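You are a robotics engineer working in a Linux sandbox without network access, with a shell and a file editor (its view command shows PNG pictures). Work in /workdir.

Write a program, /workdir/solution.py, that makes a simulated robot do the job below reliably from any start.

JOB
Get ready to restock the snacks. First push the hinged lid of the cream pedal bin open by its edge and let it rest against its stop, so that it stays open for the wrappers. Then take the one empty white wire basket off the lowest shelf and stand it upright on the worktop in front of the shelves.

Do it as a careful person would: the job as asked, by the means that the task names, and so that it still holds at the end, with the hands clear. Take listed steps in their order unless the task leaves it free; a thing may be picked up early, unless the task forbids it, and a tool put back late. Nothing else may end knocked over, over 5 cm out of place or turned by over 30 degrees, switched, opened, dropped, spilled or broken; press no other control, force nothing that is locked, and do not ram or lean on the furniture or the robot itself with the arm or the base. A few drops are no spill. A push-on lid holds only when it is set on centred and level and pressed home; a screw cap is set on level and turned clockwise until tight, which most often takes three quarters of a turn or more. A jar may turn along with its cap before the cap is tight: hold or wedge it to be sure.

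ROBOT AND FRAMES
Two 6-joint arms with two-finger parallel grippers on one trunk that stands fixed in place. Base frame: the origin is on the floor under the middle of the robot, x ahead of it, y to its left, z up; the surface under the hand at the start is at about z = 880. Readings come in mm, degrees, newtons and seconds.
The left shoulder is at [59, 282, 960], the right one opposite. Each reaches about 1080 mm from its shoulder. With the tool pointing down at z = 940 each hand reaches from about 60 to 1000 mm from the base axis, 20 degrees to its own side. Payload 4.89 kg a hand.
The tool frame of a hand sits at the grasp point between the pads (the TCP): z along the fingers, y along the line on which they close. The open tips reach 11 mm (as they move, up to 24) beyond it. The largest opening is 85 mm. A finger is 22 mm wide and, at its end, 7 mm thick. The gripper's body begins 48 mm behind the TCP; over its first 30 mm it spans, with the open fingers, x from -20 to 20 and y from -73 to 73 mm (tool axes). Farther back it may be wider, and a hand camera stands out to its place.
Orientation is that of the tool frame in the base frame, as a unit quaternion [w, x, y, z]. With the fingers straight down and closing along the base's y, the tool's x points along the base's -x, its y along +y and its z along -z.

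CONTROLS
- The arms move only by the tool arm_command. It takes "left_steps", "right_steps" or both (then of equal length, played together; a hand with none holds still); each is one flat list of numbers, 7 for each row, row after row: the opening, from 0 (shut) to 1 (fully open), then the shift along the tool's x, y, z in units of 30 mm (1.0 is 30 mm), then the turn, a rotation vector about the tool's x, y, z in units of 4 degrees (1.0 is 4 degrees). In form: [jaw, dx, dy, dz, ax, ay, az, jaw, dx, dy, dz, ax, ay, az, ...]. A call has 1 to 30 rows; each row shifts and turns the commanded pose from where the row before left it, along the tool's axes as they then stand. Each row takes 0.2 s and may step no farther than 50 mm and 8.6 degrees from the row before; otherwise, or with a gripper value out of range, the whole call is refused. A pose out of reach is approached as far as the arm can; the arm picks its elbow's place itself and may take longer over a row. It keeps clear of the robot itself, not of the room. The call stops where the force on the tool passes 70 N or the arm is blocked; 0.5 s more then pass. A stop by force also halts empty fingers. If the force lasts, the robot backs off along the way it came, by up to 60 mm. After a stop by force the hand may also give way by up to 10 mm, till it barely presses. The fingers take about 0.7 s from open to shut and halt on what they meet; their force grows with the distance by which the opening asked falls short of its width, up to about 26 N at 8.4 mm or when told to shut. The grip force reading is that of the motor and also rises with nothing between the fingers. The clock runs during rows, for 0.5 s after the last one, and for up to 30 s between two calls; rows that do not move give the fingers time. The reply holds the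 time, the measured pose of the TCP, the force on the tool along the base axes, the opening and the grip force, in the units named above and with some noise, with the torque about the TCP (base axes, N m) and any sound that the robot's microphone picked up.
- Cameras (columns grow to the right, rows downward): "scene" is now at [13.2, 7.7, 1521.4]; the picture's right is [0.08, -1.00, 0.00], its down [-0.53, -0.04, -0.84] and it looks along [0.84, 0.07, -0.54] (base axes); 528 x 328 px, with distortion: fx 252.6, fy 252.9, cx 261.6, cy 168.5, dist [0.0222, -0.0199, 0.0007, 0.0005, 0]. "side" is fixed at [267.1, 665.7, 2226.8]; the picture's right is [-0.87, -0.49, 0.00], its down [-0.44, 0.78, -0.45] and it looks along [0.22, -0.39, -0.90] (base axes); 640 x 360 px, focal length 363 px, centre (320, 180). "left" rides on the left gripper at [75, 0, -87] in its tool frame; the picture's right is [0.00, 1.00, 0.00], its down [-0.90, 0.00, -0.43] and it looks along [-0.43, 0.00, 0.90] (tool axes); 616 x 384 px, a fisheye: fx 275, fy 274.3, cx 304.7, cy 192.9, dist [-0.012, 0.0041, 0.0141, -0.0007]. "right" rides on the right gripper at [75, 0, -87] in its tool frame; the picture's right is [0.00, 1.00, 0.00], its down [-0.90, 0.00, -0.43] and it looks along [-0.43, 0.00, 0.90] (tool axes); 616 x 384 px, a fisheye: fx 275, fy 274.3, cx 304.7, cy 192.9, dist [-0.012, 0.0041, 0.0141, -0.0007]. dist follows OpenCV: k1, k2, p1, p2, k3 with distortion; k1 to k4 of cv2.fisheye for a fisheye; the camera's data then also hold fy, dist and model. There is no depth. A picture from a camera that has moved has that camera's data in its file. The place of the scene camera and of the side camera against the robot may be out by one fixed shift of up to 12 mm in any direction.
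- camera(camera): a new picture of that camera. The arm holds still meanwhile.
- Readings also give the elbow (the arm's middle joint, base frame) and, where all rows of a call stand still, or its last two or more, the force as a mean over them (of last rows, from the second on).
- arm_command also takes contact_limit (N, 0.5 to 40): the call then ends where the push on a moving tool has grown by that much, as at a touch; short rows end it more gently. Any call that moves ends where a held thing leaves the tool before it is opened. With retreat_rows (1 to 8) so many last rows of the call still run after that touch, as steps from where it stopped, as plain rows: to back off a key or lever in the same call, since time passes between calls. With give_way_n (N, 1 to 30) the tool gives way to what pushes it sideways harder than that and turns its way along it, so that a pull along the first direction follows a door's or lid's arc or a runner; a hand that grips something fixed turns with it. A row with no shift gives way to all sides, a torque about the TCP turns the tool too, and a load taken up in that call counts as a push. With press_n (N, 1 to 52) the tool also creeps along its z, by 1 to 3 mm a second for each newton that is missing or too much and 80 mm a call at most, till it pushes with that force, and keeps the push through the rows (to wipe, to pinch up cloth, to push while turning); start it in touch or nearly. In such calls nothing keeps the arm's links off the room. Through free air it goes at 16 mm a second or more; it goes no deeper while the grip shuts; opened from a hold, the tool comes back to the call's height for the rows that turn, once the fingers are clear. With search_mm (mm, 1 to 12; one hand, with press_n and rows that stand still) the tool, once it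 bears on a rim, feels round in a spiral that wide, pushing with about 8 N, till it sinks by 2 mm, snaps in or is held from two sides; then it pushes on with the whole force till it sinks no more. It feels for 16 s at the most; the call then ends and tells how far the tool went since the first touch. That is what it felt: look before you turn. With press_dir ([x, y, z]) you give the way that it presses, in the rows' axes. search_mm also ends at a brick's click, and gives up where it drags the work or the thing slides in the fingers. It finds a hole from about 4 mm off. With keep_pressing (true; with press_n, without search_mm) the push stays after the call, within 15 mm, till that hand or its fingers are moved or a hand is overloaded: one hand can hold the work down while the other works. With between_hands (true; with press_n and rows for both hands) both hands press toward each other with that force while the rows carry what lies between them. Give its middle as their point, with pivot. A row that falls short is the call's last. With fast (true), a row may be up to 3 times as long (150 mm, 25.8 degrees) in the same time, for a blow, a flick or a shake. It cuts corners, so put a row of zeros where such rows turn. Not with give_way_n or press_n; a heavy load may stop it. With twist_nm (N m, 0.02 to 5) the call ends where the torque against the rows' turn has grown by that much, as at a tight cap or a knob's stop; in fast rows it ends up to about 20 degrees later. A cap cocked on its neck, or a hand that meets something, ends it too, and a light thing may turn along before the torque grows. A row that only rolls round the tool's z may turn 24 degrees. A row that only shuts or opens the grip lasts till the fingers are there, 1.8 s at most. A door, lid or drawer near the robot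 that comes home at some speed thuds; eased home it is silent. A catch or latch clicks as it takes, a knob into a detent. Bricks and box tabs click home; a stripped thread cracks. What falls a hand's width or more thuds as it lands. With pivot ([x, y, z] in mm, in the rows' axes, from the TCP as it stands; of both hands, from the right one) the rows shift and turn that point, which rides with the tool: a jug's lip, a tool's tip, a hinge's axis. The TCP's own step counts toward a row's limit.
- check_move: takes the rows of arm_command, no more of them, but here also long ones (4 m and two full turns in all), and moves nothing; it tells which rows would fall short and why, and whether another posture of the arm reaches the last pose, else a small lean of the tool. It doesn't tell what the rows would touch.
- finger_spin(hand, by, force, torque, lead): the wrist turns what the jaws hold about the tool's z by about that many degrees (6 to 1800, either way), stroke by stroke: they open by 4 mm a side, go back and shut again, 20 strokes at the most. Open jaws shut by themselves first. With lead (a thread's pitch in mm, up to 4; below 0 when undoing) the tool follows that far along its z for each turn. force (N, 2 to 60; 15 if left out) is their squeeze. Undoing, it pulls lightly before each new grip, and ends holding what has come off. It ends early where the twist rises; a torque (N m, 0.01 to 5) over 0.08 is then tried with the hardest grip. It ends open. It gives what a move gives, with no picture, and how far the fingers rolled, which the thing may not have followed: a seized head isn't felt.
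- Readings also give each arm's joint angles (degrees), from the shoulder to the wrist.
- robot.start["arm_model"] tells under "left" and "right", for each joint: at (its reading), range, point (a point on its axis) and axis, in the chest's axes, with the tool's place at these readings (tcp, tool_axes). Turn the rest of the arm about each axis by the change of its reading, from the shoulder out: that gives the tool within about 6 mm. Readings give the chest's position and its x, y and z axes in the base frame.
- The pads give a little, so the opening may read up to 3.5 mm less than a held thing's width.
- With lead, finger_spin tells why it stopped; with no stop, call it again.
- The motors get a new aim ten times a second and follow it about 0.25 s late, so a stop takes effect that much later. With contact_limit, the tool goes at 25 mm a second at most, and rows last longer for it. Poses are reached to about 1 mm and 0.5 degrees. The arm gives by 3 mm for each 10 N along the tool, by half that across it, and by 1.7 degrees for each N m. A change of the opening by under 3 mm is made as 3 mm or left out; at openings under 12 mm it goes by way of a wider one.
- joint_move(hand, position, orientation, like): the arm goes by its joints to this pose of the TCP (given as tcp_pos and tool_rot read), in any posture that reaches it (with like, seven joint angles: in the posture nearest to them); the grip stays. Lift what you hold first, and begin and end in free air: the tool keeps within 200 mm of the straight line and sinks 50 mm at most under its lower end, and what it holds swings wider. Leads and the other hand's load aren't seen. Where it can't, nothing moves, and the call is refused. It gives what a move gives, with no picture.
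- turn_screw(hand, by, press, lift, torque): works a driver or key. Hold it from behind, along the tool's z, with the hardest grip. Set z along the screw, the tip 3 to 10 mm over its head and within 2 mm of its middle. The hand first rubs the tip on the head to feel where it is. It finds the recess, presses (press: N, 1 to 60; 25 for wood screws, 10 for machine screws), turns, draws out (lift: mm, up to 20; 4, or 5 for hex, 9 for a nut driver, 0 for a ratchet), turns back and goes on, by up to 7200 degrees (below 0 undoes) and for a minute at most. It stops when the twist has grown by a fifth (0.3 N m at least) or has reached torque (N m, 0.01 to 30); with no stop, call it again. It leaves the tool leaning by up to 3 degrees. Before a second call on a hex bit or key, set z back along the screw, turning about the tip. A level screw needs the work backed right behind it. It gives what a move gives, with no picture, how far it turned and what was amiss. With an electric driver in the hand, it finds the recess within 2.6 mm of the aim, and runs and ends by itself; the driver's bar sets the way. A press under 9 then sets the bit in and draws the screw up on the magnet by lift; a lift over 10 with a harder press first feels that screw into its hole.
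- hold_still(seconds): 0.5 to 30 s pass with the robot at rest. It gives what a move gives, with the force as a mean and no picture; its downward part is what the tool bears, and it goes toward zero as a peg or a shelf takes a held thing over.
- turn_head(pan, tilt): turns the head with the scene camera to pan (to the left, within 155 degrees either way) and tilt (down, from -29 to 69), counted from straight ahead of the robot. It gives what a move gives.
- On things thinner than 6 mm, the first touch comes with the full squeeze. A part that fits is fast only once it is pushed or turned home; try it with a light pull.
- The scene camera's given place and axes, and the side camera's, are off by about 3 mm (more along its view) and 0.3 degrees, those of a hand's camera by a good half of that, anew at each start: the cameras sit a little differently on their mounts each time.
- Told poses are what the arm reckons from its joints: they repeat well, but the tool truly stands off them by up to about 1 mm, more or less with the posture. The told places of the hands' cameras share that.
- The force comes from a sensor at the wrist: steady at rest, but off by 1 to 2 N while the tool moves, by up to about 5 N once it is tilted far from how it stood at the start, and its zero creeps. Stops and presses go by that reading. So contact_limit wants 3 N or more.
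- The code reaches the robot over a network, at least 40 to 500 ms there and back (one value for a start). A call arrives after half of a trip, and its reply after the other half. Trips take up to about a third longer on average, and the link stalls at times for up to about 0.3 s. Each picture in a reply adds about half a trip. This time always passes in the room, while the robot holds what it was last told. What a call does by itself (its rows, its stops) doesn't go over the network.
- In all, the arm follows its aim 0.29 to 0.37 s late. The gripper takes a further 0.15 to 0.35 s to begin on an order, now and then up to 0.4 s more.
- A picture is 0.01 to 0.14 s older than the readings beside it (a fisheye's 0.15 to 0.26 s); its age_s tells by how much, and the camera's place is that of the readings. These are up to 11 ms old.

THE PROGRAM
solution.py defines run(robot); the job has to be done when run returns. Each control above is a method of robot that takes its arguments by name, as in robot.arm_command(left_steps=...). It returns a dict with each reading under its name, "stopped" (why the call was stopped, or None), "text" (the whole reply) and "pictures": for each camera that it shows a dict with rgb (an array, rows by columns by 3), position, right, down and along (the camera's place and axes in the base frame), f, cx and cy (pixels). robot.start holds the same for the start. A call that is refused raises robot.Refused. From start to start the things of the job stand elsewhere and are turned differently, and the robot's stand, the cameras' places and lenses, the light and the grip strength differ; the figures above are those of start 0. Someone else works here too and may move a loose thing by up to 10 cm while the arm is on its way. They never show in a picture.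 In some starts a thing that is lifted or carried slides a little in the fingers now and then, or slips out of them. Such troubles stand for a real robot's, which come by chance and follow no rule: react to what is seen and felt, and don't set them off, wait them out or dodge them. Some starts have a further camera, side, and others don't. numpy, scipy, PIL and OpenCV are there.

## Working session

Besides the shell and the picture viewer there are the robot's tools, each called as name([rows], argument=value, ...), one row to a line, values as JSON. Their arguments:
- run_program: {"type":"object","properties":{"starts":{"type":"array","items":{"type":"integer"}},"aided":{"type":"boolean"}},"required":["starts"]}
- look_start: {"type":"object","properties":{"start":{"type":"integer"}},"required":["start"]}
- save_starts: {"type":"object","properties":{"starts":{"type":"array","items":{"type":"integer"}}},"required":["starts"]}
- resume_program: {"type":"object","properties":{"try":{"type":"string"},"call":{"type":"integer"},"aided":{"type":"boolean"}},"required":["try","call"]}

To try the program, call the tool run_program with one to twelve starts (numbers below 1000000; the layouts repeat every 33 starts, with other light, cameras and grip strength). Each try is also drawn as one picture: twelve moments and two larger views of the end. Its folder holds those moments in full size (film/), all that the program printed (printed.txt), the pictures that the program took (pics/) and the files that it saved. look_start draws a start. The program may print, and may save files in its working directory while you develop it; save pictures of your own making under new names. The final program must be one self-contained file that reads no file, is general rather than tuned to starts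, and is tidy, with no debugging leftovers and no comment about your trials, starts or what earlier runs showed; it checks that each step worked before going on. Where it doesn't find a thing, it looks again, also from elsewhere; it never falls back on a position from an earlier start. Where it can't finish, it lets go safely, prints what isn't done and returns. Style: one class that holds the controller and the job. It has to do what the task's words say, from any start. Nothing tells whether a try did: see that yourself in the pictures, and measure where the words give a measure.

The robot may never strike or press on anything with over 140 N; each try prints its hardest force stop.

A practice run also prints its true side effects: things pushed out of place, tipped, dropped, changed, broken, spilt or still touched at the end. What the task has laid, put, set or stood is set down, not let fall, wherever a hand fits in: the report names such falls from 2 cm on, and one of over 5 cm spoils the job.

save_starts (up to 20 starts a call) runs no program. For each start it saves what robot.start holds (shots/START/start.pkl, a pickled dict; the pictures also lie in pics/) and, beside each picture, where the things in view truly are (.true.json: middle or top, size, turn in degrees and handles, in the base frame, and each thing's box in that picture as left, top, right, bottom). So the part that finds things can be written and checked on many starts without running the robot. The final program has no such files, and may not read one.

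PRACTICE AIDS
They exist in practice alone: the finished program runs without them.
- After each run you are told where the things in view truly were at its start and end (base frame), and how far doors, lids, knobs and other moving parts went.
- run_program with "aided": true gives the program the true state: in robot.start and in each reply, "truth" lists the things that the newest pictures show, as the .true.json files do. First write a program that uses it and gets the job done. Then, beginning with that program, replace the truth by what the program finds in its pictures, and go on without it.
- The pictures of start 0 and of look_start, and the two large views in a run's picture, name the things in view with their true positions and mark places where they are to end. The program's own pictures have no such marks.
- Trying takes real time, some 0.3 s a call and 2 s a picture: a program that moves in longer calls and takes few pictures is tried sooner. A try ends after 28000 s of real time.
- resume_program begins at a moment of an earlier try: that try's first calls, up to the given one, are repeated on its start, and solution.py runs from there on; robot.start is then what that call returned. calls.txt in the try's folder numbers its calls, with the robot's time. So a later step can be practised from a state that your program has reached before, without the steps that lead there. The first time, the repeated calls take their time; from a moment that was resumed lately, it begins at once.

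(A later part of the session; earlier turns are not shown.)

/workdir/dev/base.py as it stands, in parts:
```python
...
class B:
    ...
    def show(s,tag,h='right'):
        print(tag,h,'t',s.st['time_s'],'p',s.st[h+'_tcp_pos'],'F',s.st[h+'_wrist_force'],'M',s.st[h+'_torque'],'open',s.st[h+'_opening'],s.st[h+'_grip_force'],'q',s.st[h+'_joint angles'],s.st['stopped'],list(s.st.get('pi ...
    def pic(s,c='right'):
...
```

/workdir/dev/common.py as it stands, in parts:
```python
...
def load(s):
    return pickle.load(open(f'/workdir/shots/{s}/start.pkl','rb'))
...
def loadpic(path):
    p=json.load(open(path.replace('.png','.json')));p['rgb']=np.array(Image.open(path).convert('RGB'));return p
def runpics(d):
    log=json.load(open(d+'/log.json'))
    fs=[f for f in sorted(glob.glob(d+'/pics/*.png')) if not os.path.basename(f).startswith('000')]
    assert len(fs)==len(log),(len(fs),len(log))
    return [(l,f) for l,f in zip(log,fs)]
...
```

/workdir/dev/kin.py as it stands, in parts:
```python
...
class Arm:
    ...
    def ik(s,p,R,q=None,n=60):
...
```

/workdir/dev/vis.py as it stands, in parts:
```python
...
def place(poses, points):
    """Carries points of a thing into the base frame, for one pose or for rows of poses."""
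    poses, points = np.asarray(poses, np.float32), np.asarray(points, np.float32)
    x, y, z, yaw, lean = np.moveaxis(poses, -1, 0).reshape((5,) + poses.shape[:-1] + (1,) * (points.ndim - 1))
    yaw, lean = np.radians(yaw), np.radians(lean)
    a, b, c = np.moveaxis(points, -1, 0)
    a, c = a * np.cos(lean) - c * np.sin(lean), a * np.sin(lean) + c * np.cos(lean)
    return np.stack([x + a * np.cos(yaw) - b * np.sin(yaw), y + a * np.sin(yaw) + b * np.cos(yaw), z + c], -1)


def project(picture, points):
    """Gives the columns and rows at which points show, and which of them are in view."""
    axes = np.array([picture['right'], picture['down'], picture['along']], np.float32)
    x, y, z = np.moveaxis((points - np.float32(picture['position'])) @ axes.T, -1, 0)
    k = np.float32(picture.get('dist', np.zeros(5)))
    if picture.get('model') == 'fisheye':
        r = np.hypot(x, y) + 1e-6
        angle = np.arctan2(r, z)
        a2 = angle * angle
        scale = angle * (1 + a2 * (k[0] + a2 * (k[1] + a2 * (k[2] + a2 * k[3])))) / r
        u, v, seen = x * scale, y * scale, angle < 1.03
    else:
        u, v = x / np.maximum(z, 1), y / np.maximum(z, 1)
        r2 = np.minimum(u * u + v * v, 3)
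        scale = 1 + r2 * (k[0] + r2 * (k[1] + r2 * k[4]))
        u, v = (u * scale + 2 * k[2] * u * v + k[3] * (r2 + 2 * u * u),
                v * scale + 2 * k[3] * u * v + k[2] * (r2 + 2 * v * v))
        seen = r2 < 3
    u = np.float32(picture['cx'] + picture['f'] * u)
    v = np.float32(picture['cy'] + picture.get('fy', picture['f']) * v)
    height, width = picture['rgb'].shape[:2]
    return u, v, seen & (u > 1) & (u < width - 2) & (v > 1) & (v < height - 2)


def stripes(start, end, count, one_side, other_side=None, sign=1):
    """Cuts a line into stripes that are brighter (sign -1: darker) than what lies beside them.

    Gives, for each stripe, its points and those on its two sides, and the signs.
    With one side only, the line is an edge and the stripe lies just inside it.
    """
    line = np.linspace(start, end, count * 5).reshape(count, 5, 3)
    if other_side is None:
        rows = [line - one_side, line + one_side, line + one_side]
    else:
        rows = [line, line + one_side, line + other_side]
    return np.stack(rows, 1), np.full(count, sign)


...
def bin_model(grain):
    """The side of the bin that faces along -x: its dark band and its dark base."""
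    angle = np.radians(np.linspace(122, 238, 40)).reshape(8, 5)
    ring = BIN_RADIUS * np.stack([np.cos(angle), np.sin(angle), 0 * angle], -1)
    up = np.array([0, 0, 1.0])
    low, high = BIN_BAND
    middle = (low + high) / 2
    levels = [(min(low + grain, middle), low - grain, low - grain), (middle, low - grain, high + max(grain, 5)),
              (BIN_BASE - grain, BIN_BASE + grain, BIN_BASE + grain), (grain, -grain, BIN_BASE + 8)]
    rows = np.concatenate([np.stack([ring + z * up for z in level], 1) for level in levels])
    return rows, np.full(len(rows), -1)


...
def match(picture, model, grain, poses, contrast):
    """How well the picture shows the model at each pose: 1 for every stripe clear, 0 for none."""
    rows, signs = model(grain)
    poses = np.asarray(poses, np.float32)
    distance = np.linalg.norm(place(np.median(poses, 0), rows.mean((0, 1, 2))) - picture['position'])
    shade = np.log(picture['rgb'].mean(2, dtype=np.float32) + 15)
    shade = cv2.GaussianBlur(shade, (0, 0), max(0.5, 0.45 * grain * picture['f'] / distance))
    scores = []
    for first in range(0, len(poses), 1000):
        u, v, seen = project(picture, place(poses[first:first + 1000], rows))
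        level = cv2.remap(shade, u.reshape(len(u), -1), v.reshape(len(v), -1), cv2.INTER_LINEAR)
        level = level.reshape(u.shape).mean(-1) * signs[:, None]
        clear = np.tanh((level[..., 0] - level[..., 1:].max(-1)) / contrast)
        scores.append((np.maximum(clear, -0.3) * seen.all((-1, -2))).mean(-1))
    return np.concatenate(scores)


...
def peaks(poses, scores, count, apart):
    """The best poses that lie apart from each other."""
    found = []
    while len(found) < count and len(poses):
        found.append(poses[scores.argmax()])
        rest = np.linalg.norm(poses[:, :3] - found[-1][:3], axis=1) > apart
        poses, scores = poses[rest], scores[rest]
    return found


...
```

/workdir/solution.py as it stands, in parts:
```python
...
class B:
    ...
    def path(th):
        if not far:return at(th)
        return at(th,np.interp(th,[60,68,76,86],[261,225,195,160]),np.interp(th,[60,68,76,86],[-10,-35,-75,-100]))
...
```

View /workdir/dev/a.png

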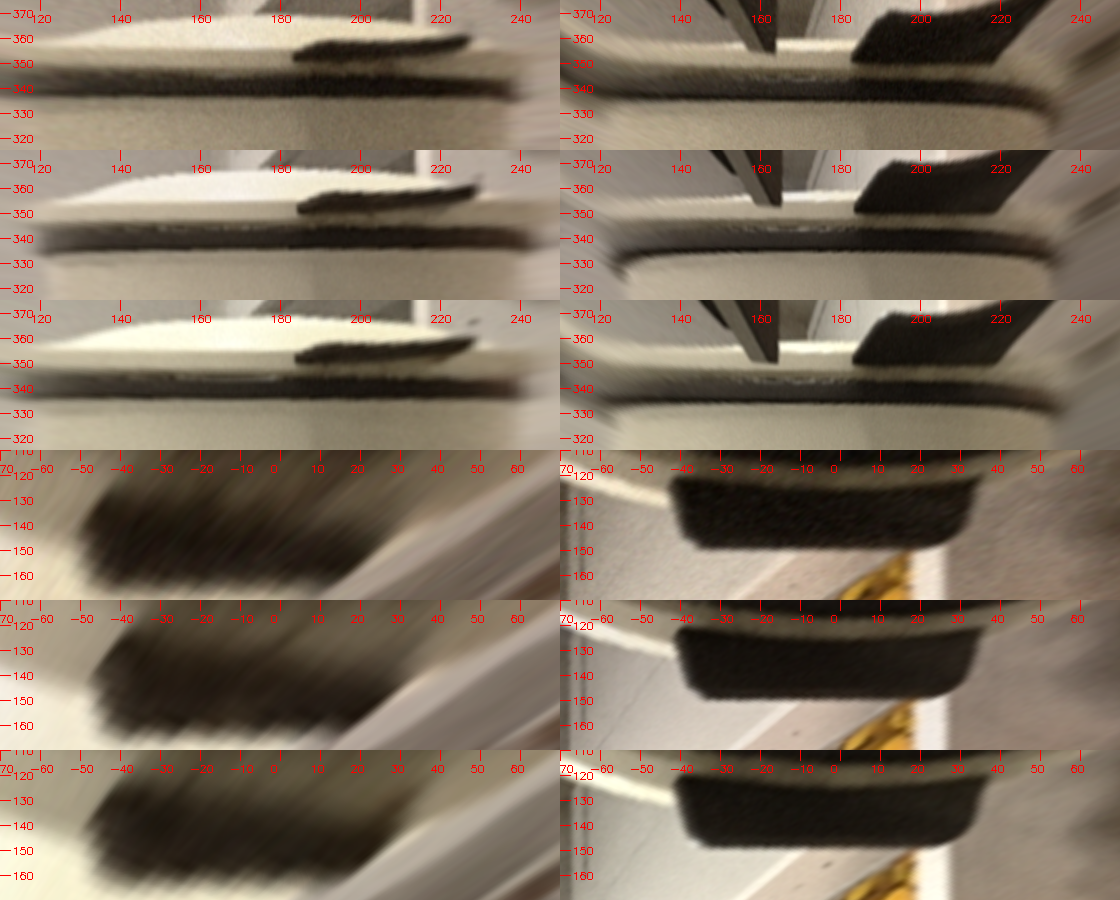

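```bash
cd /workdir/dev; cat > t13.py <<'E'
from common import *
import common,vis
from vis import *
np.set_printoptions(precision=2,suppress=True,linewidth=200)
D=[]
for s in (12,16,23):
    L=runpics(f'../runs/007_start{s}')
    for i in (1,2):
        l,f=L[i];p=loadpic(f);c=np.array(l['T']['pedal bin']['centre']);away=c[:2]-p['position'][:2]
        D.append((p,np.array([c[0],c[1],880,np.degrees(np.arctan2(away[1],away[0])),0])))
def ringm(r,z,sign):
    angle = np.radians(np.linspace(125, 235, 40)).reshape(8, 5)
    ring = r * np.stack([np.cos(angle), np.sin(angle), 0 * angle], -1);up=np.array([0,0,1.])
    rows=np.stack([ring+(z+sign*1.5)*up,ring+(z-sign*1.5)*up,ring+(z-sign*1.5)*up],1)
    return rows,np.full(8,-1)
def scan(name,mk,A,B,D,c=1.5):
    S=np.array([[np.mean([match(p,lambda g:mk(a,b),1,q[None],c)[0] for p,q in D]) for b in B] for a in A])
    i,j=np.unravel_index(S.argmax(),S.shape);print(name,A[i],B[j],round(S.max(),2));return S
print(scan('low',lambda a,b:ringm(a,b,1),np.arange(119,130,1),np.arange(333,340,.5),D))
print(scan('high',lambda a,b:ringm(a,b,-1),np.arange(119,130,1),np.arange(342,350,.5),D))
D2=[(p,np.array([*q[:3],-90,0])) for p,q in D[1::2]]
scan('end',lambda a,b:stripes((a,-27,b),(a,27,b),4,(1.5,0,0),sign=-1),np.arange(142,154),np.arange(349,350),D2)
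scan('+',lambda a,b:stripes((126,a,b),(143,a,b),2,(0,1.5,0),sign=-1),np.arange(30,44),np.arange(349,350),D2)
scan('-',lambda a,b:stripes((126,-a,b),(143,-a,b),2,(0,-1.5,0),sign=-1),np.arange(30,44),np.arange(349,350),D2)
E
python t13.py
```

```text
low 122 336.0 0.54
[[ 0.03  0.05  0.08  0.13  0.2   0.28  0.36  0.44  0.48  0.49  0.45  0.39  0.3   0.2 ]
 [ 0.04  0.06  0.11  0.18  0.26  0.36  0.44  0.5   0.52  0.49  0.42  0.32  0.21  0.11]
 [ 0.05  0.09  0.16  0.25  0.35  0.44  0.51  0.54  0.51  0.45  0.34  0.22  0.1   0.02]
 [ 0.09  0.15  0.23  0.34  0.43  0.51  0.54  0.52  0.45  0.35  0.22  0.1   0.02 -0.03]
 [ 0.15  0.23  0.32  0.41  0.48  0.52  0.5   0.44  0.34  0.23  0.11  0.03 -0.02 -0.04]
 [ 0.22  0.3   0.38  0.45  0.48  0.47  0.42  0.33  0.23  0.13  0.05 -0.   -0.03 -0.05]
 [ 0.28  0.34  0.4   0.43  0.42  0.38  0.32  0.23  0.15  0.08  0.02 -0.01 -0.04 -0.05]
 [ 0.31  0.35  0.37  0.37  0.34  0.29  0.23  0.17  0.11  0.06  0.01 -0.02 -0.05 -0.07]
 [ 0.3   0.32  0.32  0.3   0.27  0.23  0.19  0.15  0.1   0.05  0.   -0.04 -0.06 -0.09]
 [ 0.26  0.26  0.25  0.24  0.22  0.2   0.17  0.14  0.09  0.04 -0.02 -0.06 -0.09 -0.11]
 [ 0.21  0.21  0.21  0.2   0.2   0.19  0.17  0.13  0.07  0.01 -0.04 -0.08 -0.1  -0.12]]
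high 121 345.5 0.31
[[ 0.04  0.06  0.09  0.12  0.15  0.19  0.23  0.26  0.28  0.29  0.29  0.28  0.25  0.22  0.18  0.14]
 [ 0.06  0.08  0.11  0.14  0.19  0.23  0.26  0.29  0.3   0.3   0.28  0.26  0.23  0.19  0.15  0.12]
 [ 0.07  0.1   0.13  0.18  0.23  0.27  0.29  0.31  0.3   0.29  0.26  0.23  0.2   0.16  0.13  0.09]
 [ 0.09  0.13  0.17  0.22  0.26  0.29  0.3   0.3   0.29  0.26  0.23  0.2   0.17  0.14  0.1   0.06]
 [ 0.12  0.17  0.21  0.25  0.28  0.3   0.3   0.28  0.26  0.23  0.21  0.18  0.15  0.11  0.07  0.03]
 [ 0.16  0.2   0.24  0.27  0.28  0.28  0.27  0.26  0.23  0.21  0.19  0.16  0.12  0.08  0.04 -0.  ]
 [ 0.19  0.22  0.25  0.27  0.27  0.26  0.25  0.24  0.22  0.2   0.17  0.13  0.09  0.04  0.   -0.03]
 [ 0.21  0.23  0.25  0.25  0.25  0.25  0.24  0.22  0.2   0.17  0.13  0.09  0.05  0.01 -0.03 -0.05]
 [ 0.21  0.23  0.24  0.24  0.24  0.23  0.22  0.2   0.17  0.14  0.1   0.06  0.02 -0.02 -0.05 -0.06]
 [ 0.2   0.22  0.22  0.23  0.23  0.22  0.2   0.17  0.14  0.1   0.06  0.03 -0.01 -0.03 -0.05 -0.05]
 [ 0.2   0.21  0.22  0.22  0.21  0.19  0.17  0.14  0.1   0.07  0.04  0.01 -0.01 -0.03 -0.03 -0.04]]
end 149 349 0.58
+ 33 349 0.39
- 39 349 0.58
```

```bash
cd /workdir/dev; cat > src.py <<'E'
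"""Pushes the pedal bin's lid open, then stands the empty wire basket on the worktop.

Things are found by laying models of their edges and wires over the pictures.
Lengths are in mm, angles in degrees. A pose is (x, y, z, yaw, lean): a place, a turn
about the upright, and a lean that raises the thing's own x axis.
"""
import itertools

import cv2
import numpy as np
from scipy.spatial.transform import Rotation

WORKTOP = 880.0

# The bin, about the middle of its foot; x points to the pedal and the lid's tab.
BIN_RADIUS, BIN_BASE, BIN_BAND = 122.0, 23.0, (336.0, 345.0)
PEDAL = (135.0, 175.0, 45.0, 44.0)   # root, end, half width, height
HINGE = (-125.0, 0.0, 349.0)
TAB = (254.0, 272.5, 36.0, 1.5)      # as PEDAL, but from the hinge
LID_STOP = 94.0

# The shelves, about the middle of their front foot; x points to their back.
SHELF_HALF, BOARD, SHELF_TOP = 322.0, 18.0, 40.0
SHELF_UNDERSIDES = (23.0, 293.0, 543.0)

# A basket, about the middle of its front rim; x points to its back.
BASKET_HALF, WALL, WIRE, FOOT_WIRE = 92.0, 146.0, 2.0, 141.0
SLOT_HALF, SLOT_DEPTH = 50.5, 45.0

FINGERTIP = np.array([-11.0, 7.0, 24.0])   # the corner of the shut fingers that pushes, in tool axes
PUSH_HEADING = 145.0                       # where the fingers point, from the bin's x axis
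GRIP_DIP, GRIP_JAW = 15.0, 0.4             # low and narrow enough to pass under the next board
CARRY_LEAN = 20.0                          # lifts the basket's back clear of the shelf
TIP_DOWN_AT, SET_DOWN_AT = -123.0, -250.0  # places of the basket's front foot, from the shelves


def pointing(heading, dip, roll=0.0):
    """The tool's orientation with the fingers along a heading, dipped below level."""
    return Rotation.from_euler('ZYZ', [heading, dip + 90, roll], degrees=True)


def place(poses, points):
    """Carries points of a thing into the base frame, for one pose or for rows of poses."""
    poses, points = np.asarray(poses, np.float32), np.asarray(points, np.float32)
    shape = (5,) + poses.shape[:-1] + (1,) * (points.ndim - 1)
    x, y, z, yaw, lean = np.moveaxis(poses, -1, 0).reshape(shape)
    yaw, lean = np.radians(yaw), np.radians(lean)
    a, b, c = np.moveaxis(points, -1, 0)
    a, c = a * np.cos(lean) - c * np.sin(lean), a * np.sin(lean) + c * np.cos(lean)
    return np.stack([x + a * np.cos(yaw) - b * np.sin(yaw), y + a * np.sin(yaw) + b * np.cos(yaw), z + c], -1)


def seen_from(pose, point):
    """Carries a point of the base frame into the frame of an upright thing."""
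    return Rotation.from_euler('z', -pose[3], degrees=True).apply(np.asarray(point, float)[:3] - pose[:3])


def project(picture, points):
    """Gives the columns and rows at which points show, and which of them are in view."""
    axes = np.array([picture['right'], picture['down'], picture['along']], np.float32)
    x, y, z = np.moveaxis((points - np.float32(picture['position'])) @ axes.T, -1, 0)
    k = np.float32(picture.get('dist', np.zeros(5)))
    if picture.get('model') == 'fisheye':
        r = np.hypot(x, y) + 1e-6
        angle = np.arctan2(r, z)
        a2 = angle * angle
        scale = angle * (1 + a2 * (k[0] + a2 * (k[1] + a2 * (k[2] + a2 * k[3])))) / r
        u, v, seen = x * scale, y * scale, angle < 1.03
    else:
        u, v = x / np.maximum(z, 1), y / np.maximum(z, 1)
        r2 = np.minimum(u * u + v * v, 3)
        scale = 1 + r2 * (k[0] + r2 * (k[1] + r2 * k[4]))
        u, v = (u * scale + 2 * k[2] * u * v + k[3] * (r2 + 2 * u * u),
                v * scale + 2 * k[3] * u * v + k[2] * (r2 + 2 * v * v))
        seen = r2 < 3
    u = np.float32(picture['cx'] + picture['f'] * u)
    v = np.float32(picture['cy'] + picture.get('fy', picture['f']) * v)
    height, width = picture['rgb'].shape[:2]
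    return u, v, seen & (u > 1) & (u < width - 2) & (v > 1) & (v < height - 2)


def stripes(start, end, count, one_side, other_side=None, sign=1):
    """Cuts a line into stripes that are brighter (sign -1: darker) than what lies beside them.

    Gives, for each stripe, its points and those on its two sides, and the signs.
    With one side only, the line is an edge and the stripe lies just inside it.
    """
    line = np.linspace(start, end, count * 5).reshape(count, 5, 3)
    if other_side is None:
        rows = [line - one_side, line + one_side, line + one_side]
    else:
        rows = [line, line + one_side, line + other_side]
    return np.stack(rows, 1), np.full(count, sign)


def joined(*parts):
    return tuple(np.concatenate(p) for p in zip(*parts))


def bin_model(grain):
    """The side of the bin that faces along -x: its dark band and its dark base."""
    angle = np.radians(np.linspace(122, 238, 40)).reshape(8, 5)
    ring = BIN_RADIUS * np.stack([np.cos(angle), np.sin(angle), 0 * angle], -1)
    up = np.array([0, 0, 1.0])
    low, high = BIN_BAND
    middle = (low + high) / 2
    levels = [(min(low + grain, middle), low - grain, low - grain), (middle, low - grain, high + max(grain, 5)),
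              (BIN_BASE - grain, BIN_BASE + grain, BIN_BASE + grain), (grain, -grain, BIN_BASE + 8)]
    rows = np.concatenate([np.stack([ring + z * up for z in level], 1) for level in levels])
    return rows, np.full(len(rows), -1)


def plate_model(grain, root, end, half, z):
    """A dark plate that sticks out along +x."""
    return joined(stripes((end, 8 - half, z), (end, half - 8, z), 4, (grain, 0, 0), sign=-1),
                  stripes((root, half, z), (end - 4, half, z), 2, (0, grain, 0), sign=-1),
                  stripes((root, -half, z), (end - 4, -half, z), 2, (0, -grain, 0), sign=-1))


def pedal_model(grain):
    return plate_model(grain, *PEDAL)


def tab_model(grain):
    return plate_model(grain, *TAB)


def shelf_model(grain):
    """The front of the shelves: bright boards over shade."""
    parts = [stripes((0, 10 - SHELF_HALF, z), (0, SHELF_HALF - 10, z), 10, (0, 0, -grain)) for z in SHELF_UNDERSIDES]
    for side in (-1, 1):
        y, across = side * (SHELF_HALF + BOARD / 2), np.array([0, BOARD / 2 + grain, 0])
        parts.append(stripes((0, y, 60), (0, y, 530), 6, across, -across))
    return joined(*parts)


def basket_model(grain):
    """The thick wires of a basket: its rim, its front foot and the slot under its front rim."""
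    up, left = np.array([0, 0, 3 + grain]), np.array([0, 3 + grain, 0])
    half, inner, deep = BASKET_HALF - 3, SLOT_HALF - 10, 2 * BASKET_HALF
    parts = [stripes((0, -half, 0), (0, half, 0), 8, up, -up),
             stripes((WIRE, -half, -FOOT_WIRE), (WIRE, half, -FOOT_WIRE), 5, up, -up),
             stripes((0, -inner, -SLOT_DEPTH), (0, inner, -SLOT_DEPTH), 4, up, -up),
             stripes((deep, -half, 0), (deep, half, 0), 3, up, -up)]
    for side in (-1, 1):
        slot, rim = side * SLOT_HALF, side * BASKET_HALF
        parts.append(stripes((0, slot, -7), (0, slot, 10 - SLOT_DEPTH), 4, left, -left))
        parts.append(stripes((10, rim, 0), (deep, rim, 0), 3, up + side * left, -up - side * left))
    return joined(*parts)


def match(picture, model, grain, poses, contrast):
    """How well the picture shows the model at each pose: 1 for every stripe clear, 0 for none."""
    rows, signs = model(grain)
    poses = np.asarray(poses, np.float32)
    distance = np.linalg.norm(place(np.median(poses, 0), rows.mean((0, 1, 2))) - picture['position'])
    shade = np.log(picture['rgb'].mean(2, dtype=np.float32) + 15)
    shade = cv2.GaussianBlur(shade, (0, 0), max(0.5, 0.45 * grain * picture['f'] / distance))
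    scores = []
    for first in range(0, len(poses), 1000):
        u, v, seen = project(picture, place(poses[first:first + 1000], rows))
        level = cv2.remap(shade, u.reshape(len(u), -1), v.reshape(len(v), -1), cv2.INTER_LINEAR)
        level = level.reshape(u.shape).mean(-1) * signs[:, None]
        clear = np.tanh((level[..., 0] - level[..., 1:].max(-1)) / contrast)
        scores.append((np.maximum(clear, -0.3) * seen.all((-1, -2))).mean(-1))
    return np.concatenate(scores)


def lattice(*axes):
    return np.array(list(itertools.product(*[np.atleast_1d(a) for a in axes])), float)


def around(centre, reach, step):
    return centre + np.arange(-reach, reach + step / 2, step)


def refine(score, pose, steps):
    """Climbs to the best pose nearby, with ever shorter steps. Gives it and its score."""
    moves = lattice(*[(0, -s, s) if s else 0 for s in steps])
    for scale in (1, 0.5, 0.25):
        for _ in range(12):
            scores = score(pose + scale * moves)
            if scores.argmax() == 0:
                break
            pose = pose + scale * moves[scores.argmax()]
    return pose, float(scores.max())


def peaks(poses, scores, count, apart):
    """The best poses that lie apart from each other."""
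    found = []
    while len(found) < count and len(poses):
        found.append(poses[scores.argmax()])
        rest = np.linalg.norm(poses[:, :3] - found[-1][:3], axis=1) > apart
        poses, scores = poses[rest], scores[rest]
    return found


def best(fits):
    return max(fits, key=lambda fit: fit[1])


def fit_bin(picture, xs, ys, coarse, fine):
    def score(poses, grain=fine):
        poses = poses.copy()
        away = poses[:, :2] - picture['position'][:2]
        poses[:, 3] = np.degrees(np.arctan2(away[:, 1], away[:, 0]))
        return match(picture, bin_model, grain, poses, 0.7)
    poses = lattice(xs, ys, WORKTOP, 0, 0)
    return best(refine(score, pose, (2 * fine, 2 * fine, 0, 0, 0))
                for pose in peaks(poses, score(poses, coarse), 4, 12))


def fit_pedal(picture, bin_pose):
    """Gives the bin's pose, turned so that x points to the pedal, and the score."""
    poses = lattice(*bin_pose[:3], np.arange(-180, 180, 2), 0)
    return best(zip(poses, match(picture, pedal_model, 9, poses, 0.7)))


def fit_lid(picture, bin_pose, yaws, angles):
    """Gives the bin's yaw with the lid's angle, and the score, from the place of the tab."""
    poses = lattice(*bin_pose[:3], yaws, angles)
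    poses[:, :3] = place(poses * (1, 1, 1, 1, 0), HINGE)
    return best(zip(poses[:, 3:], match(picture, tab_model, 3, poses, 0.7)))


def fit_shelf(picture, xs, ys, yaws, coarse, fine):
    poses = lattice(xs, ys, WORKTOP, yaws, 0)
    return best(refine(lambda p: match(picture, shelf_model, fine, p, 0.3), pose, (4, 4, 0, 1, 0))
                for pose in peaks(poses, match(picture, shelf_model, coarse, poses, 0.3), 4, 20))


def fit_basket(picture, poses):
    fits = []
    for pose in peaks(poses, match(picture, basket_model, 4, poses, 0.15), 10, 10):
        pose, _ = refine(lambda p: match(picture, basket_model, 3, p, 0.2), pose, (3, 3, 0, 2, 0))
        fits.append(refine(lambda p: match(picture, basket_model, 2, p, 0.25), pose, (2, 2, 1, 1, 0)))
    return best(fits)


def colour_in(picture, basket):
    """How much the hue varies behind a basket's front: next to nothing if it is empty."""
    front = lattice(0, np.arange(-80, 81, 2), np.arange(-130, -5, 2)).reshape(81, -1, 3)
    u, v, seen = project(picture, place(basket, front))
    if seen.mean() < 0.9:
        return np.inf
    patch = cv2.remap(np.float32(picture['rgb']), u, v, cv2.INTER_LINEAR, borderMode=cv2.BORDER_REPLICATE)
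    patch = np.log(cv2.GaussianBlur(patch, (0, 0), 2.5) + 15)
    hue = patch - patch.mean(2, keepdims=True)
    return float(np.percentile(np.linalg.norm(hue - np.median(hue, (0, 1)), axis=2), 97))


def rim_over(foot, lean):
    """Where, along the shelves' x and z, the front rim is while the front foot is on the worktop."""
    lean = np.radians(lean)
    return foot - WALL * np.sin(lean), WIRE + WALL * np.cos(lean)


class Restocker:
    """Drives the arms and does the job. Trouble that it can't mend raises RuntimeError."""

    def __init__(self, robot):
        self.robot = robot
        self.readings = robot.start
        self.jaws = {'left': 1.0, 'right': 1.0}
        self.bin = self.shelf = self.basket = None

    # Controller

    def tool(self, hand='right'):
        w, x, y, z = self.readings[f'{hand}_tool_rot']
        return np.array(self.readings[f'{hand}_tcp_pos']), Rotation.from_quat([x, y, z, w])

    def move(self, way, step=40, rest=1, hand='right', **options):
        """Takes a hand through pairs of position and orientation. Gives why it stopped, or None."""
        position, turn = self.tool(hand)
        rows = []
        for goal, goal_turn in way:
            shift, swing = np.subtract(goal, position), (turn.inv() * goal_turn).as_rotvec(degrees=True)
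            count = int(np.ceil(max(1, np.linalg.norm(shift) / step, np.linalg.norm(swing) / 8)))
            for _ in range(count):
                rows.append([*turn.inv().apply(shift) / count / 30, *swing / count / 4])
                turn = turn * Rotation.from_rotvec(swing / count, degrees=True)
            position = goal
        rows += [[0] * 6] * rest
        for first in range(0, len(rows), 30):
            steps = [float(v) for row in rows[first:first + 30] for v in (self.jaws[hand], *row)]
            self.readings = self.robot.arm_command(**{f'{hand}_steps': steps}, **options)
            if self.readings['stopped']:
                break
        return self.readings['stopped']

    def travel(self, way, **options):
        """A move that must touch nothing."""
        stopped = self.move(way, **options)
        if stopped:
            raise RuntimeError(f'the arm was stopped on its way ({stopped})')

    def set_jaws(self, opening):
        self.jaws['right'] = opening
        self.move([], rest=6)

    def draw_back(self, distance):
        """Draws the hand straight back from where it points, without raising it."""
        position, turn = self.tool()
        ahead = turn.apply((0, 0, 1)) * (1, 1, 0)
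        self.travel([(position - distance * ahead / max(np.linalg.norm(ahead), 0.5), turn)], step=25)

    def holding(self):
        return self.jaws['right'] == 0 and 2.0 < self.readings['right_opening'] < 9.0

    def look(self, camera='right'):
        return self.robot.camera(camera=camera)['pictures'][camera]

    # Finding the bin and the shelves

    def survey(self):
        position, turn = self.tool('left')
        self.travel([((330, position[1] + 10, position[2] + 10), turn), ((320, 470, 1260), turn)], hand='left')
        for head in (None, (0, 30), (25, 32), (-25, 32)):
            if head:
                self.robot.turn_head(pan=head[0], tilt=head[1])
            picture = self.look('scene')
            if self.bin is None:
                pose, score = fit_bin(picture, np.arange(400, 950, 8), np.arange(-450, 600, 8), 6, 4)
                pose, pedal_score = fit_pedal(picture, pose)
                if score > 0.45 and pedal_score > 0.25:
                    self.bin = pose
            if self.shelf is None:
                pose, score = fit_shelf(picture, np.arange(680, 1200, 12), np.arange(-400, 450, 14),
                                        around(0, 10, 5), 9, 5)
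                if score > 0.4:
                    self.shelf = pose
            if self.bin is not None and self.shelf is not None:
                return
        raise RuntimeError(f'the {"bin" if self.bin is None else "shelves"} could not be found')

    # The lid

    def at_bin(self, point, heading=PUSH_HEADING, dip=0):
        return place(self.bin, point), pointing(self.bin[3] + heading, dip)

    def at_lid(self, angle, slide=False):
        """The tool's pose with its fingertip under the lid's edge, at an angle of the lid.

        The tip stays on the tab, or slides round the edge toward the robot once the lid is steep.
        """
        radius = np.interp(angle if slide else 0, (60, 68, 76, 86), (261, 225, 195, 160))
        side = np.interp(angle if slide else 0, (60, 68, 76, 86), (-10, -35, -75, -100))
        tip, turn = self.at_bin(place((*HINGE, 0, angle), (radius, side, 0)))
        return tip - turn.apply(FINGERTIP), turn

    def sight_bin(self, picture):
        """Gives the bin's pose as a picture from the hand shows it, or None."""
        pose, score = fit_bin(picture, around(self.bin[0], 126, 6), around(self.bin[1], 126, 6), 4, 2)
        pose[3] = self.bin[3]
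        return pose if score > 0.2 else None

    def find_tab(self):
        """Looks up at the shut lid's tab, from ever nearer, till it is found in the same place again."""
        self.jaws['right'] = 1.0
        near = False
        for side in (-80, -60, -100, -30, -60, -80):
            self.travel([self.at_bin((210 if near else 290, side, 315))])
            picture = self.look()
            pose = self.sight_bin(picture)
            if pose is None:
                near = False
                continue
            (pose[3], _), score = fit_lid(picture, pose, around(pose[3], 40, 0.5), 0)
            if score < 0.35:
                pose[3] = self.bin[3]
            shift, self.bin = np.linalg.norm(pose[:2] - self.bin[:2]), pose
            if near and score >= 0.35 and shift < 15:
                return
            near = score >= 0.35
        raise RuntimeError("the edge of the bin's lid could not be found")

    def reach_under_tab(self):
        """Puts the shut fingers under the tab. Tells whether they got there with the bin still in its place."""
        self.set_jaws(0.0)
        if not self.move([self.at_lid(-4)], step=15, contact_limit=5):
            pose = self.sight_bin(self.look())
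            if pose is not None and np.linalg.norm(pose[:2] - self.bin[:2]) < 9:
                return True
        self.draw_back(100)
        return False

    def push_lid(self, start, end):
        """Pushes the lid from one angle to another and takes the hand away."""
        position, turn = self.at_lid(LID_STOP)
        wrist = position - turn.apply((0, 0, 290))
        slide = np.linalg.norm(wrist - (59, -282, 960)) > 790
        self.travel([self.at_lid(start, slide)])
        self.move([self.at_lid(a, slide) for a in np.linspace(start, end, int(end - start) // 4 + 2)],
                  step=20, rest=3, contact_limit=7)
        angle = np.degrees(np.arctan2(*(seen_from(self.bin, self.tool()[0]) - HINGE)[[2, 0]]))
        if angle < 70:
            self.move([self.at_lid(a) for a in np.linspace(angle, -4, 12)], step=20, contact_limit=7)
        self.travel([(self.tool()[0] + place(self.bin * (0, 0, 0, 1, 0), (70, 0, 0)), turn)])

    def read_lid(self):
        """Gives the lid's angle as seen from above and aside, or None."""
        self.jaws['right'] = 1.0
        for point, heading in (((150, -200, 520), 135), ((210, -150, 500), 150)):
            self.travel([self.at_bin(point, heading, 20)])
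            picture = self.look()
            pose = self.sight_bin(picture)
            if pose is not None:
                (_, angle), score = fit_lid(picture, pose, pose[3], np.arange(60, 100, 0.25))
                if score > 0.3:
                    self.bin = pose
                    return angle
        return None

    def open_lid(self):
        angle = None
        for attempt in range(5):
            if angle is not None:
                self.set_jaws(0.0)
                self.push_lid(angle - 12, LID_STOP + 0.3 * attempt)
            else:
                self.find_tab()
                if not self.reach_under_tab():
                    continue
                self.push_lid(-4, LID_STOP - 1)
            angle = self.read_lid()
            if angle is not None and angle > LID_STOP - 2.5:
                return
        raise RuntimeError('the lid is not seen to rest against its stop')

    # The basket

    def at_shelf(self, point, heading=0, dip=GRIP_DIP):
        """The tool's pose with one finger above the other and the camera to the left."""
        return place(self.shelf, point), pointing(self.shelf[3] + heading, dip, 90)

    def resting_poses(self, low, high, sides):
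        """The poses in which a basket can rest on the shelf, lean from it or stand before it."""
        rests = [(x, SHELF_TOP + WIRE + WALL, 0) for x in np.arange(-100, 170, 6)]
        for foot in np.arange(-2 * BASKET_HALF, -80, 6):
            lean = np.degrees(np.arctan2(SHELF_TOP, -foot))
            rests.append((*rim_over(foot, lean), lean))
        rests += [(*rim_over(foot, 0), 0) for foot in np.arange(-420, -2 * BASKET_HALF + 12, 6)]
        poses = np.array([(x, y, z, self.shelf[3] + yaw, lean) for x, z, lean in rests if low <= x <= high
                          for y in sides for yaw in (-8, 0, 8)])
        poses[:, :3] = place(self.shelf, poses[:, :3])
        return poses

    def find_empty_basket(self):
        """Looks at the stretch of the lowest shelf that the bin leaves free."""
        lane = -np.sign(seen_from(self.shelf, self.bin)[1]) * (SHELF_HALF - BASKET_HALF - 18)
        self.jaws['right'] = 1.0
        self.travel([self.at_shelf((-330, lane, 450), 20, 25)])
        for back, aside, height, heading, dip in ((-260, 0, 320, 20, 22), (-180, 0, 260, 10, 18),
                                                  (-260, -40, 250, 20, 10)):
            self.travel([self.at_shelf((back, lane + aside, height), heading, dip)])
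            picture = self.look()
            x, y, _, yaw, _ = self.shelf
            shelf, score = fit_shelf(picture, around(x, 40, 8), around(y, 40, 8), around(yaw, 6, 3), 5, 3)
            if score < 0.2:
                continue
            self.shelf = shelf
            basket, score = fit_basket(picture, self.resting_poses(-100, 170, around(lane, 110, 8)))
            if score > 0.25 and colour_in(picture, basket) < 0.12:
                self.basket = basket
                return
        raise RuntimeError('no empty basket was found where it can be drawn out')

    def sight_basket(self, reach=115):
        """Finds the basket again near where it was last seen. Gives how far off it is, or None."""
        x, y, _ = seen_from(self.shelf, self.basket)
        basket, score = fit_basket(self.look(), self.resting_poses(x - reach, x + reach, around(y, 104, 8)))
        if score < 0.25:
            return None
        shift, self.basket = np.linalg.norm(basket[:3] - self.basket[:3]), basket
        return shift

    def watch_basket(self):
        """Draws the hand out of the shelves and finds the basket from above and before it."""
        x, y, z = seen_from(self.shelf, self.basket)
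        self.draw_back(max(90, seen_from(self.shelf, self.tool()[0])[0] + 90))
        for back, height, dip in ((110, 90, 30), (160, 60, 20), (130, 140, 40)):
            self.travel([self.at_shelf((min(x, -20) - back, y, z + height), 10, dip)])
            if self.sight_basket(160) is not None:
                return
        raise RuntimeError('the basket was lost from sight')

    def grip_basket(self):
        """Pinches the middle of the front rim, one finger in the slot. Tells whether the grip is good."""
        self.jaws['right'] = GRIP_JAW
        x, y, z = seen_from(self.shelf, self.basket)
        self.travel([self.at_shelf((min(x, 0) - 75, y, z + 6))])
        for _ in range(5):
            if self.sight_basket() is None:
                return False
            x, y, z = seen_from(self.shelf, self.basket)
            gap = seen_from(self.shelf, self.tool()[0]) - (x - 70, y, z + 6)
            if np.all(np.abs(gap) < (20, 8, 5)):
                break
            if self.move([self.at_shelf((x - 70, y, z + 6))], step=15, contact_limit=8):
                return False
        else:
            return False
        if self.move([self.at_shelf((x - 20, y, z + 4)), self.at_shelf((x, y, z))], step=15, contact_limit=8):
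            return False
        self.set_jaws(0.0)
        if not self.holding():
            return False
        shift = self.sight_basket()
        return shift is None or shift < 12

    def carry_basket(self):
        """Slides the basket out and tips it onto its front foot, so that its back leaves the shelf lifted."""
        x, y, z = seen_from(self.shelf, self.tool()[0])
        foot = min(x + WALL * np.sin(np.radians(self.basket[4])), TIP_DOWN_AT)
        down, away = rim_over(foot, CARRY_LEAN), rim_over(SET_DOWN_AT, CARRY_LEAN)
        legs = [([(down[0], y, down[1])], 6), ([(away[0], y, away[1] - 1)], 10)]
        if z > SHELF_TOP / 2 + WALL:
            height = SHELF_TOP + WIRE + WALL + 3
            legs.insert(0, ([(x, y, height), (TIP_DOWN_AT + 15, y, height)], 15))
        for points, step in legs:
            stopped = self.move([self.at_shelf(point) for point in points], step=step, contact_limit=30)
            self.basket[:3] = self.tool()[0]
            if stopped or not self.holding():
                break

    def release_basket(self):
        """Lets a tipped basket down on its front foot, then opens the fingers."""
        x, y, z = seen_from(self.shelf, self.tool()[0])
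        if self.holding() and z < WALL:
            lean = min(np.degrees(np.arccos((z - WIRE) / WALL)), CARRY_LEAN)
            arc = [rim_over(x + WALL * np.sin(np.radians(lean)), a) for a in np.linspace(lean, 0, 8)[1:]]
            self.move([self.at_shelf((a, y, c - 1.3)) for a, c in arc], step=3, rest=3)
            self.basket[:3] = self.tool()[0]
        self.set_jaws(GRIP_JAW)

    def basket_is_down(self):
        x, _, z = seen_from(self.shelf, self.basket)
        return self.basket[4] == 0 and abs(z - WIRE - WALL) < 6 and x < -2 * BASKET_HALF

    def fetch_basket(self):
        self.find_empty_basket()
        for _ in range(5):
            if self.grip_basket():
                self.carry_basket()
            self.release_basket()
            self.watch_basket()
            if self.basket_is_down():
                return
        raise RuntimeError('the basket is not seen to stand on the worktop')

    # The job

    def let_go(self):
        try:
            if self.basket is not None and self.holding():
                self.release_basket()
            self.draw_back(100)
        except (RuntimeError, self.robot.Refused) as trouble:
            print(f'The hand could not be drawn back: {trouble}.')

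    def run(self):
        to_do = ["the bin's lid is not open against its stop", 'the basket does not stand on the worktop']
        try:
            self.survey()
            self.open_lid()
            to_do.pop(0)
            self.fetch_basket()
            print("Done: the bin's lid is open and the empty basket stands on the worktop.")
        except (RuntimeError, self.robot.Refused) as trouble:
            self.let_go()
            print(f'Not done: {"; ".join(to_do)}. Reason: {trouble}.')


def run(robot):
    Restocker(robot).run()
E
cat > tail.py <<'E'


# ---- DEV TRACE ----
import json as _json
np.set_printoptions(precision=1, suppress=True, linewidth=200)
_T = {}
_LOG = []
def _wrapfit(name):
    f = globals()[name]
    def g(*a, **k):
        r = f(*a, **k)
        print('     ', name, *(r if isinstance(r, tuple) else (r,)))
        return r
    globals()[name] = g
for _n in ('fit_bin', 'fit_pedal', 'fit_lid', 'fit_shelf', 'fit_basket', 'colour_in'):
    _wrapfit(_n)
import sys as _sys
def _who():
    f = _sys._getframe(2); n = []
    while f and len(n) < 2:
        if f.f_code.co_name not in ('travel', 'g', '_move'): n.append(f.f_code.co_name)
        f = f.f_back
    return '<'.join(n)
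_mv = Restocker.move
def _move(self, way, *a, **k):
    r = _mv(self, way, *a, **k); h = k.get('hand', 'right'); s = self.readings
    err = np.array(s[h + '_tcp_pos']) - way[-1][0] if way else ''
    print(s['time_s'], _who(), s[h + '_tcp_pos'], 'err', err, 'F', s[h + '_wrist_force'], 'open', s[h + '_opening'], r or '',
          [l for l in s['text'].split('\n') if 'sound' in l or 'hear' in l] or '')
    return r
Restocker.move = _move
def _look(self, camera='right'):
    st = self.robot.camera(camera=camera)
    for t in st.get('truth') or []: _T[t['name']] = t
    _LOG.append(dict(tag=_who(), cam=camera, tcp=self.readings['right_tcp_pos'], T={k: _T[k] for k in ('pedal bin', 'pedal bin lid', 'fruit snack basket') if k in _T},
                     est={k: None if getattr(self, k) is None else [float(v) for v in getattr(self, k)] for k in ('bin', 'shelf', 'basket')}))
    _json.dump(_LOG, open('log.json', 'w'))
    msg = ''
    if 'pedal bin' in _T and 'fruit snack basket' in _T and 'pedal bin lid' in _T:
        B, K = _T['pedal bin'], _T['fruit snack basket']
        msg = f"TRUE bin {B['centre'][:2]} {B['yaw']} lid {_T['pedal bin lid']['now']} rim {min(K['handles'])} {K['yaw']} {K['tilt']}"
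    print('   look', len(_LOG) - 1, _LOG[-1]['tag'], msg)
    return st['pictures'][camera]
Restocker.look = _look
E
cat > build.sh <<'E'
cd /workdir/dev
if [ "$1" = clean ]; then cp src.py ../solution.py; else cat src.py tail.py $1 > ../solution.py; fi
E
python - <<'E'
import sys; sys.path.insert(0,'/workdir/dev')
from src import *
from base import tool
for a in ((55,0,0),(0,18,90),(20,25,90),(0,90,0)):
    print(np.abs(pointing(*a).as_matrix()-tool(*a)).max())
# wrist distance vs old 'far' rule
class F: start={}
r=Restocker(F)
for b in ((560,120),(660,120),(660,170),(660,220),(660,270),(710,170),(710,220),(710,270),(610,270)):
    r.bin=np.array([*b,880,-90,0.]);p,t=r.at_lid(94);print(b,p.round(),round(np.linalg.norm(p-t.apply((0,0,290))-(59,-282,960))),round(np.hypot(b[0]-60,b[1]+545)), r.at_lid(-4)[0].round())
E
cat kin.py | head -50
```

```text
1.1102230246251565e-16
8.326672684688674e-17
1.6653345369377348e-16
1.2246467991473532e-16
(560, 120) [ 542.  240. 1478.] 671 832 [ 542.  -39. 1200.]
(660, 120) [ 642.  240. 1478.] 723 896 [ 642.  -39. 1200.]
(660, 170) [ 642.  290. 1478.] 744 933 [ 642.   11. 1200.]
(660, 220) [ 642.  340. 1478.] 768 972 [ 642.   61. 1200.]
(660, 270) [ 642.  390. 1478.] 794 1012 [ 642.  111. 1200.]
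(710, 170) [ 692.  290. 1478.] 773 966 [ 692.   11. 1200.]
(710, 220) [ 692.  340. 1478.] 796 1004 [ 692.   61. 1200.]
(710, 270) [ 692.  390. 1478.] 821 1042 [ 692.  111. 1200.]
(610, 270) [ 592.  390. 1478.] 769 983 [ 592.  111. 1200.]
from common import *
from scipy.spatial.transform import Rotation as Rot
class Arm:
    def __init__(s,st,hand):
        m=st['arm_model'][hand];s.idx=[0,1,3,4,5,6]
        c=np.array(st['chest position'])
        s.at=np.array(m['at'])[s.idx];s.rng=np.array(m['range'])[s.idx]
        s.pt=np.array(m['point'])[s.idx]+c;s.ax=np.array(m['axis'])[s.idx]
        s.ax/=np.linalg.norm(s.ax,axis=1)[:,None]
        s.tcp=np.array(m['tcp'])+c;s.R=Rot.from_matrix(np.array(m['tool_axes']).T).as_matrix()
    def fk(s,q):
        R=np.eye(3);t=np.zeros(3);pts=[];axs=[]
        for i in range(6):
            pts.append(R@s.pt[i]+t);axs.append(R@s.ax[i])
            Ri=Rot.from_rotvec(s.ax[i]*np.radians(q[i]-s.at[i])).as_matrix()
            t=t+R@(s.pt[i]-Ri@s.pt[i]);R=R@Ri
        return R@s.tcp+t,R@s.R,np.array(pts),np.array(axs)
    def ik(s,p,R,q=None,n=60):
        q=np.array(s.at if q is None else q,float)
        for _ in range(n):
            pp,RR,pts,axs=s.fk(q)
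            e=np.r_[p-pp,200*Rot.from_matrix(R@RR.T).as_rotvec()]
            if np.linalg.norm(e)<.05:break
            J=np.r_[np.cross(axs,pp-pts).T,200*axs.T]
            dq=np.degrees(J.T@np.linalg.solve(J@J.T+25*np.eye(6),e))
            dq*=min(1,15/np.abs(dq).max());q=np.clip(q+dq,s.rng[:,0],s.rng[:,1])
        return q,np.linalg.norm(e)
def tool(head,dip,roll):
    """heading (deg from +x toward +y), dip below level, roll about tool z (0: camera under the hand)"""
    D=np.array([[-1,0,0],[0,1,0],[0,0,-1.]])
    return Rot.from_euler('z',head,degrees=True).as_matrix()@Rot.from_euler('y',dip-90,degrees=True).as_matrix()@D@Rot.from_euler('z',roll,degrees=True).as_matrix()
if __name__=='__main__':
    np.set_printoptions(precision=0,suppress=True,linewidth=200)
    A=Arm(load(0),'right')
    print(tool(0,0,0),tool(0,0,90))
    for p in [(1070,-214,1068),(1047,-206,1068),(977,-108,1068),(807,-209,1068),(955,-59,1068),(500,-213,1028),(650,-63,1028)]:
        for dip in (0,10,20,30,45,60,90):
            q,e=A.ik(np.array(p,float),tool(0,dip,90));print(p,dip,q,round(e,1),A.fk(q)[2][2:].tolist() if 0 else A.fk(q)[2][3])
def spheres(A,q,side):
    p,R,pts,axs=A.fk(q);S=[]
    def cap(a,b,r,n,name):
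        for t in np.linspace(0,1,n):S.append((a+(b-a)*t,r,name))
    inw=(pts[4]-pts[3])/127;j6=(pts[5]-pts[4])/100
    cap(pts[2],pts[3],42,10,'fore');cap(pts[3]-30*inw,pts[4],48,6,'w1');cap(pts[4]-30*j6,pts[5],48,5,'w2')
    cap(pts[5]-30*R[:,2],p-130*R[:,2],45,6,'w3');cap(p-130*R[:,2],p-85*R[:,2],40,3,'palm')
    cap(p-55*R[:,2]-25*R[:,1],p-55*R[:,2]+25*R[:,1],20,3,'knuckle')
    cap(p+R@[50,0,-95],p+R@[75,0,-95],25,2,'cam')
    return S
def dcyl(P,r,z0,z1):
    a=np.hypot(P[0],P[1])-r;b=max(z0-P[2],P[2]-z1)
```

```bash
cd /workdir/dev; python - <<'E'
from src import *
from kin import Arm,load
np.set_printoptions(precision=0,suppress=True,linewidth=200)
A=Arm(load(0),'right')
class F: start={}
r=Restocker(F)
for b in ((560,120),(560,220),(610,70),(610,220),(660,120),(660,170),(660,220),(660,270),(710,170),(710,220),(710,270),(610,270)):
  for sl in (0,1):
    r.bin=np.array([*b,880,-90,0.]);q=None;worst=0;el=999
    for a in np.arange(-4,96,4):
        p,t=r.at_lid(a,sl);q,e=A.ik(p,t.as_matrix(),q);worst=max(worst,e)
    p,t=r.at_lid(94)
    print(b,sl,round(np.linalg.norm(p-t.apply((0,0,290))-(59,-282,960))),round(worst,1),q)
E
```

```text
(560, 120) 0 671 0.0 [ 39.  22.  64. 176.  74.   0.]
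(560, 120) 1 671 0.0 [ 45.  16.  88. 193.  80.   0.]
(560, 220) 0 719 0.0 [ 46.  36.  42. 169.  81.   0.]
(560, 220) 1 719 0.0 [ 52.  28.  70. 188.  87.   0.]
(610, 70) 0 677 0.0 [ 32.  21.  65. 177.  67.   0.]
(610, 70) 1 677 0.0 [ 37.  14.  90. 194.  72.   0.]
(610, 220) 0 742 0.0 [ 43.  43.  32. 164.  78.   0.]
(610, 220) 1 742 0.0 [ 49.  32.  65. 186.  84.   0.]
(660, 120) 0 723 0.0 [ 33.  33.  48. 171.  68.   0.]
(660, 120) 1 723 0.0 [ 38.  24.  77. 191.  73.   0.]
(660, 170) 0 744 0.0 [ 37.  41.  35. 166.  72.   0.]
(660, 170) 1 744 0.0 [ 42.  29.  68. 188.  77.   0.]
(660, 220) 0 768 0.0 [ 40.  53.  13. 156.  75.   0.]
(660, 220) 1 768 0.0 [ 45.  36.  58. 184.  80.   0.]
(660, 270) 0 794 259.9 [ 43.  56.   7. 153.  78.  -0.]
(660, 270) 1 794 0.0 [ 48.  43.  46. 179.  83.   0.]
(710, 170) 0 773 0.0 [ 35.  51.  17. 158.  70.   0.]
(710, 170) 1 773 0.0 [ 39.  34.  61. 185.  74.   0.]
(710, 220) 0 796 171.8 [ 38.  71.   2. 138.  73.   0.]
(710, 220) 1 796 0.0 [ 42.  40.  50. 181.  77.   0.]
(710, 270) 0 821 344.2 [ 41.  65.   2. 145.  76.   0.]
(710, 270) 1 821 0.0 [ 45.  49.  36. 175.  80.   0.]
(610, 270) 0 769 8.9 [ 46.  60.   2. 149.  81.   0.]
(610, 270) 1 769 0.0 [ 52.  39.  53. 182.  87.   0.]
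```

```bash
cd /workdir/dev; python - <<'E'
s=open('src.py').read()
s=s.replace("(59, -282, 960)) > 790","(59, -282, 960)) > 745")
s=s.replace("""        angle = np.degrees(np.arctan2(*(seen_from(self.bin, self.tool()[0]) - HINGE)[[2, 0]]))
        if angle < 70:
            self.move([self.at_lid(a) for a in np.linspace(angle, -4, 12)], step=20, contact_limit=7)
""","""        out, _, up = seen_from(self.bin, self.tool()[0] + turn.apply(FINGERTIP)) - HINGE
        angle = np.degrees(np.arctan2(up, out))
        if angle < 70:
            self.move([self.at_lid(a, slide) for a in np.linspace(angle, -4, 12)], step=20, contact_limit=7)
""")
open('src.py','w').write(s)
E
sh build.sh; python -c "import ast;ast.parse(open('../solution.py').read())"
```

```text
(no output)
```

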